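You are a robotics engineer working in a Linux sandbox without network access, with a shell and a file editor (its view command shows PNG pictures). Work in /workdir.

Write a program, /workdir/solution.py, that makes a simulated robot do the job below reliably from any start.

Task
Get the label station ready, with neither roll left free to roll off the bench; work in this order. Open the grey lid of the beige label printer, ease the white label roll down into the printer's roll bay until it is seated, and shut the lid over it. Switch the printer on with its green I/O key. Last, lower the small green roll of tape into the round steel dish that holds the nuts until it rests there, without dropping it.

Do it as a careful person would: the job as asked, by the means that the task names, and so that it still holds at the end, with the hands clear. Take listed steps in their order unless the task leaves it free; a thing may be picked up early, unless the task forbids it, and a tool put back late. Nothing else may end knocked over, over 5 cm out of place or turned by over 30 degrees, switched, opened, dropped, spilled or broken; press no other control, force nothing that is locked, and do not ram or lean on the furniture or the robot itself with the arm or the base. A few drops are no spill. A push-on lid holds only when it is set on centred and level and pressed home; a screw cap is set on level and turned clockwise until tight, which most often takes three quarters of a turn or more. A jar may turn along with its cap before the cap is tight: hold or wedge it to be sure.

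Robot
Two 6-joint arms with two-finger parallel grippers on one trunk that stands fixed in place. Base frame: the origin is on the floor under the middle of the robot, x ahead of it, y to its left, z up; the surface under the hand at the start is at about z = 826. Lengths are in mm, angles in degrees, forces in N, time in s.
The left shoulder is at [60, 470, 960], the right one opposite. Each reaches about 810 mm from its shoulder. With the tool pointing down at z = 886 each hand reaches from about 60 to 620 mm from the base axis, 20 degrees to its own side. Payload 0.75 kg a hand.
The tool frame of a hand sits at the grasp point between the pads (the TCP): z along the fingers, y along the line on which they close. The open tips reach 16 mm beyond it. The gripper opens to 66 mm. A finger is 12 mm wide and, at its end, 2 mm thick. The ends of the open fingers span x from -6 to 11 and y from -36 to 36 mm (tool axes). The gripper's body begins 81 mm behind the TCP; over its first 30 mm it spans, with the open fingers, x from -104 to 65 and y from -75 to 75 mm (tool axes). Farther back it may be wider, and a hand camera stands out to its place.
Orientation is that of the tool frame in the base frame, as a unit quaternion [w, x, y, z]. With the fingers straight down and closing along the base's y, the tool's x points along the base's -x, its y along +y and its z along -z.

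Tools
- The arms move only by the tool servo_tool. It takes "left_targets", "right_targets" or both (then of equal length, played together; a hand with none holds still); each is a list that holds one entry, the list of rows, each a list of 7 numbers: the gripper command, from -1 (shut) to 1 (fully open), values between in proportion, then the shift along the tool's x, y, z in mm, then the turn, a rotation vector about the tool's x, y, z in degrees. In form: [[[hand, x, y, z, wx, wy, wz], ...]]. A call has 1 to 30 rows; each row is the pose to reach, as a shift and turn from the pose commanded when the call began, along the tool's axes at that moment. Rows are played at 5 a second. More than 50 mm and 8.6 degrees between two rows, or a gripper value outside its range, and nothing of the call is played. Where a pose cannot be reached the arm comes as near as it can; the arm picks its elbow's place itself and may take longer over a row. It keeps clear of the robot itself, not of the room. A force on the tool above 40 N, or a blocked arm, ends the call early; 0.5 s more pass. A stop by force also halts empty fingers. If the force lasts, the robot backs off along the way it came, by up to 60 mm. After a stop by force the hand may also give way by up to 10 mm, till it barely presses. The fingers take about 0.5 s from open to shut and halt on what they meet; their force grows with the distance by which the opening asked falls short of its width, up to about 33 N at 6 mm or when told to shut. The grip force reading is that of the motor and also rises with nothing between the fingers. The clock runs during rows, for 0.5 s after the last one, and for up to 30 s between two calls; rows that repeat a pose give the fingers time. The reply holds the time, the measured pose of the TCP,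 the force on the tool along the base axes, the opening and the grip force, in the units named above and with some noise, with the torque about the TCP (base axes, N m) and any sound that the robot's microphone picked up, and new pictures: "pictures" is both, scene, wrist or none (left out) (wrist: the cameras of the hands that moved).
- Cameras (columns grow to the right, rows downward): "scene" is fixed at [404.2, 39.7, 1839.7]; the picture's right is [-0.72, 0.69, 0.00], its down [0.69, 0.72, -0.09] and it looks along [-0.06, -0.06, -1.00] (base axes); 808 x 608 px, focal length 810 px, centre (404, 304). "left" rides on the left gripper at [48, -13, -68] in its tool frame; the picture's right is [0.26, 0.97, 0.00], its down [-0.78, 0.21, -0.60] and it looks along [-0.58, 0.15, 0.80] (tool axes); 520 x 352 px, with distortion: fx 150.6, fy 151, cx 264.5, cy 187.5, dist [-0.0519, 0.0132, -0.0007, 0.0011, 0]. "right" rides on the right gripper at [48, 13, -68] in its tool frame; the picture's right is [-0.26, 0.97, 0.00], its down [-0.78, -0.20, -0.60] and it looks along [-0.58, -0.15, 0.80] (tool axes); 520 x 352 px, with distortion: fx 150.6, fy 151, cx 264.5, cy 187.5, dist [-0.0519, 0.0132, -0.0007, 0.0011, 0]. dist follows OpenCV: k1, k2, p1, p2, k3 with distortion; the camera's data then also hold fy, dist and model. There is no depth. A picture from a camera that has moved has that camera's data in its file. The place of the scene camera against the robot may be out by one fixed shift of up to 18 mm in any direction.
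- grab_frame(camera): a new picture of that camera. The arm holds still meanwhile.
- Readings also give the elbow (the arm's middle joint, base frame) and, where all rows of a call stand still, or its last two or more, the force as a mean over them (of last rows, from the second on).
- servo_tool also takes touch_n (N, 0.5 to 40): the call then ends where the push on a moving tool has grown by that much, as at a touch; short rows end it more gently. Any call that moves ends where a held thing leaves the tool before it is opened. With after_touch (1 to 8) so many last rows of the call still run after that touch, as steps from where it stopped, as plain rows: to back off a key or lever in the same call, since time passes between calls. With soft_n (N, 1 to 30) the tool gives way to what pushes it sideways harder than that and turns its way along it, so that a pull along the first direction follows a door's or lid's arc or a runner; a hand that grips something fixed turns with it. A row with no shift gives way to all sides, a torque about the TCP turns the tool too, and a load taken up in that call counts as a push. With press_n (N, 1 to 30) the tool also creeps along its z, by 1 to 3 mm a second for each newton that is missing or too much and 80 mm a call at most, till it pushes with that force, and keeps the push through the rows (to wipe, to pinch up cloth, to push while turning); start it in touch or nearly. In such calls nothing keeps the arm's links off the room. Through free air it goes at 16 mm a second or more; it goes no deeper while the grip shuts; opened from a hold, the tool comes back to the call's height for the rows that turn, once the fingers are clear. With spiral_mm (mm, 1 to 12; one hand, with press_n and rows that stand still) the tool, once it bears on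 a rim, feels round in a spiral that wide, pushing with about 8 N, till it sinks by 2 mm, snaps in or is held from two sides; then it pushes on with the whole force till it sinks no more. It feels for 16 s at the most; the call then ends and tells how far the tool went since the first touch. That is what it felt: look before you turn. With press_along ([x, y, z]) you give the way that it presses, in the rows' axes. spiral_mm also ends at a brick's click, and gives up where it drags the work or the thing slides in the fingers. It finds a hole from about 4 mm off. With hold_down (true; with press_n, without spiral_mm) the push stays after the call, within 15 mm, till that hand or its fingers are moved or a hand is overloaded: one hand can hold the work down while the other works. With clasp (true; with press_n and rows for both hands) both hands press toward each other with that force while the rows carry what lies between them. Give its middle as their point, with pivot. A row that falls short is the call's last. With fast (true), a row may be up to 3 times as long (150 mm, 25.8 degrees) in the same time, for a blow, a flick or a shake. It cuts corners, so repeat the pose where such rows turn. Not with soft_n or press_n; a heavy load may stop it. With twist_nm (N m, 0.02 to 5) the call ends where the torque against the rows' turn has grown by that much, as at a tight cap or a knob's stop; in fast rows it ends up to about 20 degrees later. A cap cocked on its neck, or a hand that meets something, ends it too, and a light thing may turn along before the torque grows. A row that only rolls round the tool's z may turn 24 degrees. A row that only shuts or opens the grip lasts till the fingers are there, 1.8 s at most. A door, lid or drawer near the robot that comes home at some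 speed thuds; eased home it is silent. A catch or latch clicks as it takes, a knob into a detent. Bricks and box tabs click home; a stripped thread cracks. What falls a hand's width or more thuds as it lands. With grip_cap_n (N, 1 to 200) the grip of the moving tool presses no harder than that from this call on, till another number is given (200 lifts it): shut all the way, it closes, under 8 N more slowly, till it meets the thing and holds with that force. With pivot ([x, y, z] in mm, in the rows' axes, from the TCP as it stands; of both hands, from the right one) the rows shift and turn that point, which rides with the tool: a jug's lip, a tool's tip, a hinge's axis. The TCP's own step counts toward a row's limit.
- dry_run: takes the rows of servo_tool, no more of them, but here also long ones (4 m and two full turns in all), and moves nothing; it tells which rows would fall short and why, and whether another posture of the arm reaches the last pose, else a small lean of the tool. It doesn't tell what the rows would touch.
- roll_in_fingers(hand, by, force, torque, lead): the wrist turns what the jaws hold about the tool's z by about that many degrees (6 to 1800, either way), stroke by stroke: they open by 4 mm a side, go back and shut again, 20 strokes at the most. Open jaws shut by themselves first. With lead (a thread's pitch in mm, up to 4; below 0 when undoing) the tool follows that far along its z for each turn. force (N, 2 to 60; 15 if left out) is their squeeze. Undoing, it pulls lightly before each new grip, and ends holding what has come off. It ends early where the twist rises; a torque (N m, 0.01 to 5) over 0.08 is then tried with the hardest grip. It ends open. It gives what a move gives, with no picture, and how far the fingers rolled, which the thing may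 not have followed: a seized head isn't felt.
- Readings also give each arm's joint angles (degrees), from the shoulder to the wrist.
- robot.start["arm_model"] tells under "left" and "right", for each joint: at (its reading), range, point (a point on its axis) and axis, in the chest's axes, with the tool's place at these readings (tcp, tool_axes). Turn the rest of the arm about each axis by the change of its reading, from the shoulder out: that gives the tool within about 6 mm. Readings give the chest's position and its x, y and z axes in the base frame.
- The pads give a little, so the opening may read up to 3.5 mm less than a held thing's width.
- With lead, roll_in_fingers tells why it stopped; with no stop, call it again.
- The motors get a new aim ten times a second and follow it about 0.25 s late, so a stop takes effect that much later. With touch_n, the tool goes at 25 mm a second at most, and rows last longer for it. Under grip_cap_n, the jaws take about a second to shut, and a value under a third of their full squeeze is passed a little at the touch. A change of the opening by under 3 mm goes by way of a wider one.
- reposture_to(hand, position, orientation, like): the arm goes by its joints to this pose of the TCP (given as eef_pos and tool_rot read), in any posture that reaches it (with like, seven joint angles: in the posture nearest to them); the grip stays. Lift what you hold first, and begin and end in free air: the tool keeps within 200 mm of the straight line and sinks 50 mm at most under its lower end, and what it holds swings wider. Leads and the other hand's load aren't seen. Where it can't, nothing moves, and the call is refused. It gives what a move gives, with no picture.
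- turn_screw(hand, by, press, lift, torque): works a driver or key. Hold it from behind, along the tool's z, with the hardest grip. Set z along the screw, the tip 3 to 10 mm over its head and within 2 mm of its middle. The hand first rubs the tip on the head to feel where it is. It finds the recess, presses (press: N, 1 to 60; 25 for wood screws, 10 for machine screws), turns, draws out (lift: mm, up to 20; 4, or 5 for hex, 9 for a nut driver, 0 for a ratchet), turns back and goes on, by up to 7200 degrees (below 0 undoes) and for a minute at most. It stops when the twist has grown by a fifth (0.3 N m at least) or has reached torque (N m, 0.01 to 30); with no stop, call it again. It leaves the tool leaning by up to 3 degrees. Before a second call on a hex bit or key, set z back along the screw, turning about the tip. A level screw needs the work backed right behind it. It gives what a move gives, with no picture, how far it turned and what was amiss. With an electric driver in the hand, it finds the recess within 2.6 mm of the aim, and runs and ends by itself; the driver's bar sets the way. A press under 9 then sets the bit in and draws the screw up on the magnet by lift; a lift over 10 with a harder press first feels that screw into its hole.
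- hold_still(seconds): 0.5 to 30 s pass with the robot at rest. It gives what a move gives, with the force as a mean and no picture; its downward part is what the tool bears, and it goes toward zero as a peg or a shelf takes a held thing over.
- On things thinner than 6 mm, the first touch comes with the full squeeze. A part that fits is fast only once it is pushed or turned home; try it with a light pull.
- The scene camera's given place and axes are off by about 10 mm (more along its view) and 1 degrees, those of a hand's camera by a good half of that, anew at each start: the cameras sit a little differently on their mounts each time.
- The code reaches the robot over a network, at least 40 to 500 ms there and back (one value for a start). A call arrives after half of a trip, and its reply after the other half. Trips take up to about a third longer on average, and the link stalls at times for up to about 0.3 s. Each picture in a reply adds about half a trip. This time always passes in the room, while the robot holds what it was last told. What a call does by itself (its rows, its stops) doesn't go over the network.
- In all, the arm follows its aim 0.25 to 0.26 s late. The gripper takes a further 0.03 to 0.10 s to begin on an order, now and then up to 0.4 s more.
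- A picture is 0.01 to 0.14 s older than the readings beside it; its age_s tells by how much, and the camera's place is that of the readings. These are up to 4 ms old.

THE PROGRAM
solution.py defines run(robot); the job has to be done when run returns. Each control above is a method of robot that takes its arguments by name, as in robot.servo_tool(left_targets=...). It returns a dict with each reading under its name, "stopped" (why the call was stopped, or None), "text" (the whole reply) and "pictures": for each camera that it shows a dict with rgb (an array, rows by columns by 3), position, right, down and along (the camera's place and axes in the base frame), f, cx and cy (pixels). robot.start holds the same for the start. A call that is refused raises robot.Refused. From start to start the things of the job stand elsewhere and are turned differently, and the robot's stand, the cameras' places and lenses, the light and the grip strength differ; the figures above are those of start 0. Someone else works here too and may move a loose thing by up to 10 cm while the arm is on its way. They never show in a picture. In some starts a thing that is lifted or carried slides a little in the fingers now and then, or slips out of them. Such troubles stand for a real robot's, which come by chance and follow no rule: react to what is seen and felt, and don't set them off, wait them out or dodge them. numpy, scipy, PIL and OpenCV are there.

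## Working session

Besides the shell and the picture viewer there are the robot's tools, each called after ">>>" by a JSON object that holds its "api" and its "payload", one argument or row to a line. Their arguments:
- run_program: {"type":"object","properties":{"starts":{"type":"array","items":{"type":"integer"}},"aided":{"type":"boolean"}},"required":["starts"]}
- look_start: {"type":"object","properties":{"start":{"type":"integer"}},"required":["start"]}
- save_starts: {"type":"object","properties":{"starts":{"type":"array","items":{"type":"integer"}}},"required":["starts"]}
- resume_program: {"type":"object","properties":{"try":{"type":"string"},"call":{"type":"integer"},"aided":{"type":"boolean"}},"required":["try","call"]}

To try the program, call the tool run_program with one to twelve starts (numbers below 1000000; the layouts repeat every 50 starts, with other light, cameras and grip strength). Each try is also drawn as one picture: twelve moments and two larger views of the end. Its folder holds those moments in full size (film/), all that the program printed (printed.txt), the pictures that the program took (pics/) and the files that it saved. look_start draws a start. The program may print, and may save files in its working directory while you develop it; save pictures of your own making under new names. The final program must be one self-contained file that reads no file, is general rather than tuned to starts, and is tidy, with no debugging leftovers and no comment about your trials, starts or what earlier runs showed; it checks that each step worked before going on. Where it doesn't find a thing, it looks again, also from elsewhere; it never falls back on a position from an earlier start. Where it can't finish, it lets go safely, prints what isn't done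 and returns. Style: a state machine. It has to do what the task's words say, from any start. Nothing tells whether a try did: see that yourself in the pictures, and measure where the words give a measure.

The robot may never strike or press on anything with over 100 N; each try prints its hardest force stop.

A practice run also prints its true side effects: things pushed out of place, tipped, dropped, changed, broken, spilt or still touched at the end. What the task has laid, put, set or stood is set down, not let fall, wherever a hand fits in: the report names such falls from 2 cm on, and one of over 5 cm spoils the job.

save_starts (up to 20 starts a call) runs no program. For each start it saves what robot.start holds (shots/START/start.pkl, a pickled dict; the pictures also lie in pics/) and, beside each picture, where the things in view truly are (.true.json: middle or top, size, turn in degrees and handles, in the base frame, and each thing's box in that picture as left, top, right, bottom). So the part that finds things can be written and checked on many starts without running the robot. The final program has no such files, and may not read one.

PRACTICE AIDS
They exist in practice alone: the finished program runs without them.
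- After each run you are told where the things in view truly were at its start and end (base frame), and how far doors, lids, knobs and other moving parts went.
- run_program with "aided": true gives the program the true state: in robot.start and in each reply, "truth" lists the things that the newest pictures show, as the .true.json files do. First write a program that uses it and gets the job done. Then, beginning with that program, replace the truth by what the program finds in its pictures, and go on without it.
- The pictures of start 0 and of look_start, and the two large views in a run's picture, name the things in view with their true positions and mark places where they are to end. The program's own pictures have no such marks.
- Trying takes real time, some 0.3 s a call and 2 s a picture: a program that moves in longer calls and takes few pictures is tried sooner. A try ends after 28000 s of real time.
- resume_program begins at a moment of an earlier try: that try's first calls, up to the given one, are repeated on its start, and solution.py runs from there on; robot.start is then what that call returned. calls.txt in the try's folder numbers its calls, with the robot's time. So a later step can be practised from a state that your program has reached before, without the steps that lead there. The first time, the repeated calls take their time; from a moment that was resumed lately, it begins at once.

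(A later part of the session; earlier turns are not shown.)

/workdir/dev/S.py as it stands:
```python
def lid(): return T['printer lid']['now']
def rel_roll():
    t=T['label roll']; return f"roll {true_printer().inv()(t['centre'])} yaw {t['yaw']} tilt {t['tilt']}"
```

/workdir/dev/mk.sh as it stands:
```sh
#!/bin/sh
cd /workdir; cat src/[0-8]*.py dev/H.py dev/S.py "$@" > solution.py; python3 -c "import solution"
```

View /workdir/dev/c.jpg

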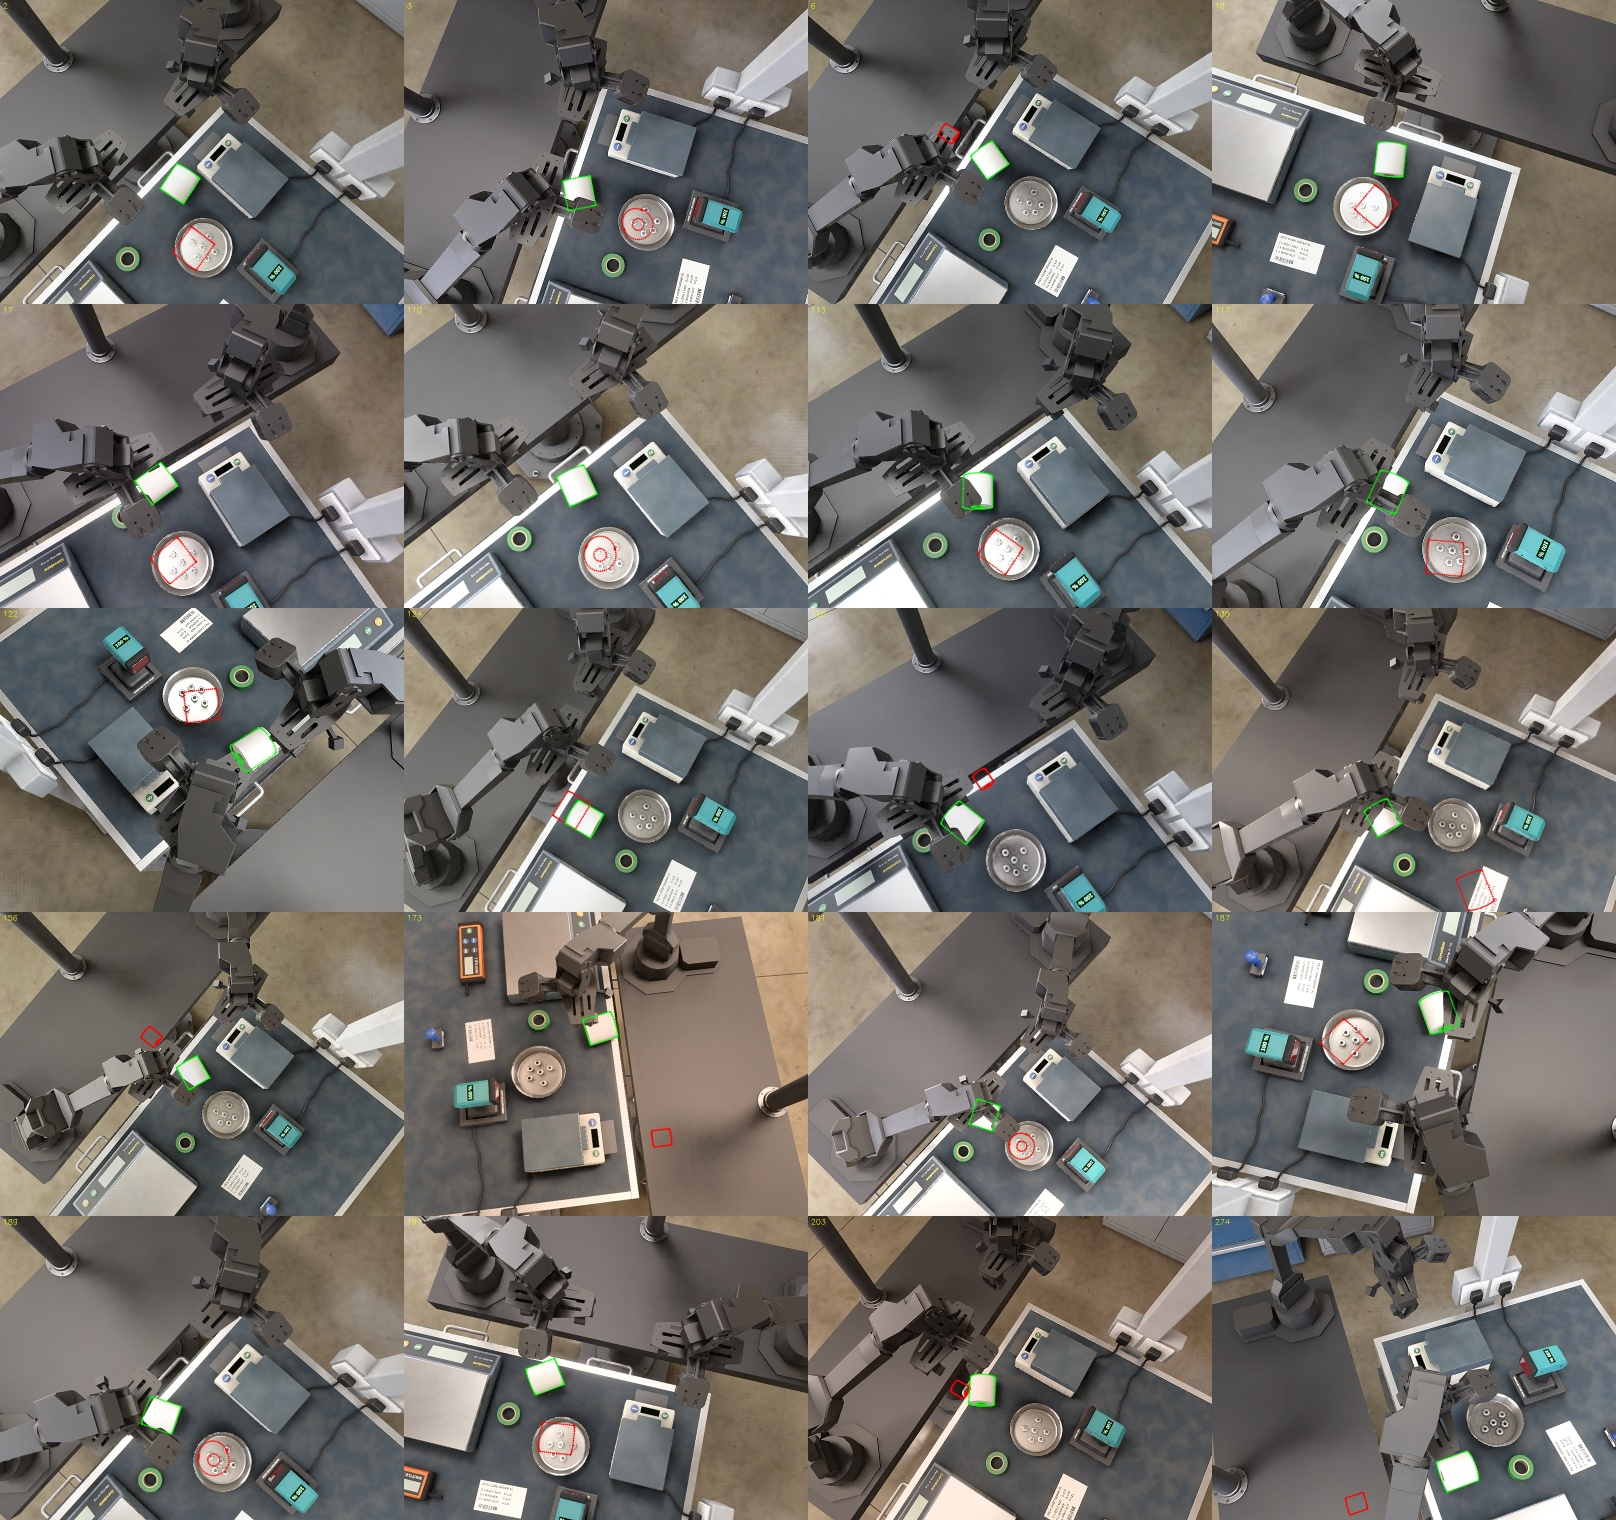

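```bash
cd /workdir && dev/mk.sh dev/full.py
```

```text
(no output)
```

>>> {"api": "run_program", "payload": {
  "starts": [3021,3030],
  "aided": true
}}

```text
start 3021: the program ran to its end; ended at 389 s after 171 calls; force stops 0; side effects: none; picture: runs/049_start3021/film.png
truly, at the start (base frame, mm): printer lid middle [407.0, 145.0, 928.0], turned to -0.0 degrees (shut 0.0, open 105.0); label roll middle [245.0, -66.0, 864.0], turned -168.0 degrees; printer power key middle [305.0, 185.0, 901.0], slid to -0.0 (shut 0.0, open 2.0); insulating tape middle [268.0, -205.0, 835.0], turned 39.0 degrees; parts dish top [440.0, -60.0, 840.0], turned -90.0 degrees; print key middle [305.0, 105.0, 901.0], slid to -0.0 (shut 0.0, open 2.0); label printer middle [367.0, 145.0, 864.0], turned -90.0 degrees; nut middle [410.0, -72.0, 844.0], turned 25.0 degrees; nut middle [438.0, -63.0, 844.0], turned 2.0 degrees; nut middle [444.0, -91.0, 844.0], turned -90.0 degrees; nut middle [432.0, -30.0, 844.0], turned -21.0 degrees; steel parts dish middle [440.0, -60.0, 847.0], turned -90.0 degrees; nut middle [466.0, -76.0, 844.0], turned -67.0 degrees; nut middle [470.0, -49.0, 844.0], turned -44.0 degrees; barcode scanner middle [588.0, 10.0, 922.0], turned -90.0 degrees; label printer plug middle [535.0, 313.0, 906.0], turned 0.0 degrees
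truly, at the end (base frame, mm): printer lid middle [407.0, 145.0, 928.0], turned to -0.0 degrees (shut 0.0, open 105.0); printer power key middle [305.0, 185.0, 901.0], slid to -0.0 (shut 0.0, open 2.0); insulating tape middle [442.0, -60.0, 857.0], turned 56.0 degrees; parts dish top [440.0, -60.0, 840.0], turned -90.0 degrees; scale power key middle [272.0, -510.0, 869.0], slid to -0.0 (shut 0.0, open 2.0); tare key middle [272.0, -550.0, 869.0], slid to -0.0 (shut 0.0, open 2.0); parts scale middle [375.0, -435.0, 863.0], turned -90.0 degrees; label printer plug middle [535.0, 313.0, 906.0], turned 0.0 degrees
truly, parts that move: printer lid turns from 0 (shut) to 105 (open) degrees: -0 at the start, -0 to 94.2 on the way, -0 at the end; printer power key slides from 0 (shut) to 2 (open) mm: -0 at the start, -0 to 1.5 on the way, -0 at the end; print key slides from 0 (shut) to 2 (open) mm: -0 at the start, -0 to -0 on the way, -0 at the end; scale power key slides from 0 (shut) to 2 (open) mm: -0 at the start, -0 to -0 on the way, -0 at the end; tare key slides from 0 (shut) to 2 (open) mm: -0 at the start, -0 to -0 on the way, -0 at the end; scanner trigger slides from 0 (shut) to 4 (open) mm: -0 at the start, -0 to -0 on the way, -0 at the end; left bench drawer slides from 0 (shut) to 360 (open) mm: 0 at the start, 0 to 0 on the way, 0 at the end; right bench drawer slides from 0 (shut) to 360 (open) mm: 0 at the start, 0 to 0 on the way, 0 at the end
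The label station is ready.
find_station open_lid fetch_roll lay_roll fetch_roll seat_roll check_bay shut_lid switch_on fetch_tape set_tape cpu 97

start 3030: the program ran to its end; ended at 356 s after 154 calls; force stops 0; side effects: none; picture: runs/049_start3030/film.png
truly, at the start (base frame, mm): printer lid middle [457.0, 145.0, 928.0], turned to -0.0 degrees (shut 0.0, open 105.0); label roll middle [344.0, -148.0, 864.0], turned -60.0 degrees; printer power key middle [355.0, 185.0, 901.0], slid to -0.0 (shut 0.0, open 2.0); insulating tape middle [536.0, -215.0, 835.0], turned 129.0 degrees; parts dish top [490.0, -60.0, 840.0], turned -90.0 degrees; print key middle [355.0, 105.0, 901.0], slid to -0.0 (shut 0.0, open 2.0); label printer middle [417.0, 145.0, 864.0], turned -90.0 degrees; nut middle [460.0, -72.0, 844.0], turned 25.0 degrees; nut middle [482.0, -30.0, 844.0], turned -21.0 degrees; nut middle [488.0, -63.0, 844.0], turned 2.0 degrees; nut middle [494.0, -91.0, 844.0], turned -90.0 degrees; steel parts dish middle [490.0, -60.0, 847.0], turned -90.0 degrees; nut middle [516.0, -76.0, 844.0], turned -67.0 degrees; nut middle [520.0, -49.0, 844.0], turned -44.0 degrees
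truly, at the end (base frame, mm): printer lid middle [457.0, 145.0, 928.0], turned to -0.0 degrees (shut 0.0, open 105.0); printer power key middle [355.0, 185.0, 901.0], slid to -0.0 (shut 0.0, open 2.0); insulating tape middle [491.0, -58.0, 857.0], turned 126.0 degrees; parts dish top [490.0, -60.0, 840.0], turned -90.0 degrees; scale power key middle [322.0, -510.0, 869.0], slid to -0.0 (shut 0.0, open 2.0); tare key middle [322.0, -550.0, 869.0], slid to -0.0 (shut 0.0, open 2.0); parts scale middle [425.0, -435.0, 863.0], turned -90.0 degrees
truly, parts that move: printer lid turns from 0 (shut) to 105 (open) degrees: -0 at the start, -0 to 93.7 on the way, -0 at the end; printer power key slides from 0 (shut) to 2 (open) mm: -0 at the start, -0 to 1.5 on the way, -0 at the end; print key slides from 0 (shut) to 2 (open) mm: -0 at the start, -0 to -0 on the way, -0 at the end; scale power key slides from 0 (shut) to 2 (open) mm: -0 at the start, -0 to -0 on the way, -0 at the end; tare key slides from 0 (shut) to 2 (open) mm: -0 at the start, -0 to -0 on the way, -0 at the end; scanner trigger slides from 0 (shut) to 4 (open) mm: -0 at the start, -0 to -0 on the way, -0 at the end; left bench drawer slides from 0 (shut) to 360 (open) mm: 0 at the start, 0 to 0 on the way, 0 at the end
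The label roll is not seated.
The label station is ready.
find_station open_lid fetch_roll seat_roll check_bay press_roll check_bay shut_lid switch_on fetch_tape set_tape cpu 91
```

```bash
cd /workdir && cat src/*.py > solution.py && python dev/lint.py && sed -n '/== seat_roll/,/== switch_on/p' runs/049_start3030/diag.txt | cut -c1-190; sed -n '/== lay_roll/,/== seat_roll/p' runs/049_start3021/diag.txt | cut -c1-190
```

```text
unused top ['run'] twice []
unused methods []
unused attrs set()
dish_edges unused {'_eye'} shadows 
undefined set()
blank runs []
== seat_roll [73] t200 lid 92.0 roll [ -18. -280.  -11.] yaw -60.0 tilt 21 tape [536.0, -215.0, 835.0] 0
  held 65/72 change [-0.1 -0.9  0.4  1.2  0.3 -0. ] err [9.5 5.2 0.7] yaw 1.0 tilt 14.0/15 gap 28.5
  printer_near [-1.4 -1.3  1.9 -0.2  0.1 -0.1] err [ 7.4  3.1  1.6 -0.2  0.1  0.7]
  work [83] miss [ 0.3  0.   1.1 -0.1 -0.1  0.2] gap 65.8 lid 92.2 roll [ 94.  -3. -27.] yaw -89.0 tilt 4 tape [536.0, -215.0, 835.0] 0
== check_bay [83] t232 lid 92.2 roll [ 94.  -3. -27.] yaw -89.0 tilt 4 tape [536.0, -215.0, 835.0] 0
  printer_near [-0.8 -1.7 -0.7  0.5 -0.  -0.4] err [ 8.   2.7 -1.1  0.5 -0.   0.4]
  printer_near [-0.4 -0.3  0.6 -0.1 -0.1 -0.2] err [ 8.4  4.1  0.2 -0.1 -0.1  0.6]
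  in bay 111/149 [ 95.9   1.4 -22.3] [-0.3 57.3  0.2] lid 92.2 roll [ 94.  -3. -27.] yaw -89.0 tilt 4 tape [536.0, -215.0, 835.0] 0
The label roll is not seated.
== press_roll [87] t236 lid 92.2 roll [ 94.  -3. -27.] yaw -89.0 tilt 4 tape [536.0, -215.0, 835.0] 0
== check_bay [90] t248 lid 92.2 roll [ 94.  -3. -27.] yaw -89.0 tilt 4 tape [536.0, -215.0, 835.0] 0
  printer_near [-1.8 -0.4 -0.3  0.4 -0.1 -0.4] err [ 7.   4.  -0.6  0.4 -0.1  0.4]
  printer_near [-0.7 -0.   0.3  0.  -0.  -0.2] err [ 8.1  4.4 -0.1  0.  -0.   0.5]
  in bay 110/149 [ 95.2  -2.4 -27.2] [-0.1 57.3 -0.7] lid 92.2 roll [ 94.  -3. -27.] yaw -89.0 tilt 4 tape [536.0, -215.0, 835.0] 0
== review [94] t254 lid 92.2 roll [ 94.  -3. -27.] yaw -89.0 tilt 4 tape [536.0, -215.0, 835.0] 0
  find_dish 72/72 [501.9 -52.8 868. ]
  find_tape 79/80 [ 550.1 -207.3  836.3] [14.1  7.7  1.3]
  lid as known True 91.0 true 92.2
== shut_lid [96] t259 lid 92.2 roll [ 94.  -3. -27.] yaw -89.0 tilt 4 tape [536.0, -215.0, 835.0] 0
  printer_near [0. 0. 0. 0. 0. 0.] err [ 8.8  4.4 -0.4  0.   0.   0.8]
  lid near (np.float64(93.0), np.True_) expected 91.0 true 92.2
  lid near (np.float64(93.0), np.True_) expected 93.0 true 93.1
   [109] t287 heard: click
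  work [109] miss [ 1.4 -0.6  3.3 -0.5 -0.3  0.3] gap 29.4 lid -0.0 roll [ 94.  -3. -27.] yaw -89.0 tilt 4 tape [536.0, -215.0, 835.0] 0
  work [110] miss [ 1.3  0.5  0.2 -0.2 -0.2 -0.2] gap 28.8 lid -0.0 roll [ 94.  -3. -27.] yaw -89.0 tilt 4 tape [536.0, -215.0, 835.0] 0
== review [110] t289 lid -0.0 roll [ 94.  -3. -27.] yaw -89.0 tilt 4 tape [536.0, -215.0, 835.0] 0
  find_dish 72/72 [501.9 -52.8 868. ]
  find_tape 79/80 [ 550.1 -207.2  836.4] [14.1  7.8  1.4]
  lid as known True 0 true -0.0
  lit False 0
== switch_on [115] t296 lid -0.0 roll [ 94.  -3. -27.] yaw -89.0 tilt 4 tape [536.0, -215.0, 835.0] 0
== lay_roll [68] t198 lid 92.2 roll [ -71. -219.   -8.] yaw -169.0 tilt 20 tape [268.0, -205.0, 835.0] 0
  held 70/70 change [ 0.   0.2 -0.1 -0.4  0.   0. ] err [-5.8  3.2 -0.5] yaw -0.1 tilt 20.2/21 gap 28.2
  work [74] miss [-0.7  0.4 -0.4 -0.3  0.2  0.2] gap 66.0 lid 92.2 roll [ -33. -182.  -39.] yaw 179.0 tilt 4 tape [268.0, -205.0, 835.0] 0
== review [74] t213 lid 92.2 roll [ -33. -182.  -39.] yaw 179.0 tilt 4 tape [268.0, -205.0, 835.0] 0
  find_dish 72/72 [436.3 -56.6 868. ]
  find_tape 78/80 [ 265.5 -202.3  835.2] [-2.5  2.7  0.2]
  find_roll 53/80 [261.6 -32.7 864. ] [-10.4   4.3   0. ] yaw -0.2 tilt -0.0/4
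  lid as known True 92.0 true 92.2
== fetch_roll [76] t216 lid 92.2 roll [ -33. -182.  -39.] yaw 179.0 tilt 4 tape [268.0, -205.0, 835.0] 0
  pinch left az -1 dip 20 [ 99.6  37.8  76.1 -68.4  89.2  25.2]
  roll_near 79/89 [ 5.9 -2.   0.   0.   0.  -0.3] err [-4.5  2.3  0. ] yaw -0.6 tilt -0.0/4
  roll_near 85/89 [ 0.3 -0.1  0.   0.   0.   0.1] err [-4.2  2.2  0. ] yaw -0.5 tilt -0.0/4
  roll_near 86/89 [0.5 0.4 0.  0.  0.  0. ] err [-3.7  2.6  0. ] yaw -0.5 tilt -0.0/4
  work [92] miss [ 1.1  1.5 -6.8  1.  -0.2  0.4] gap 30.2 lid 92.2 roll [ -41. -179.  -30.] yaw 179.0 tilt 15 tape [268.0, -205.0, 835.0] 0
  held 67/72 change [ 1.5 -0.1 -0.6 -0.3  1.9  0. ] err [-3.6  1.9 -1.7] yaw 0.3 tilt 19.8/21 gap 28.4
== seat_roll [95] t248 lid 92.2 roll [ -44. -177.   -7.] yaw -179.0 tilt 21 tape [268.0, -205.0, 835.0] 0
```

```bash
cd /workdir && cp solution.py dev/final_e.py && grep -c "truth" solution.py; awk 'length>120' solution.py | wc -l
```

```text
0
0
```

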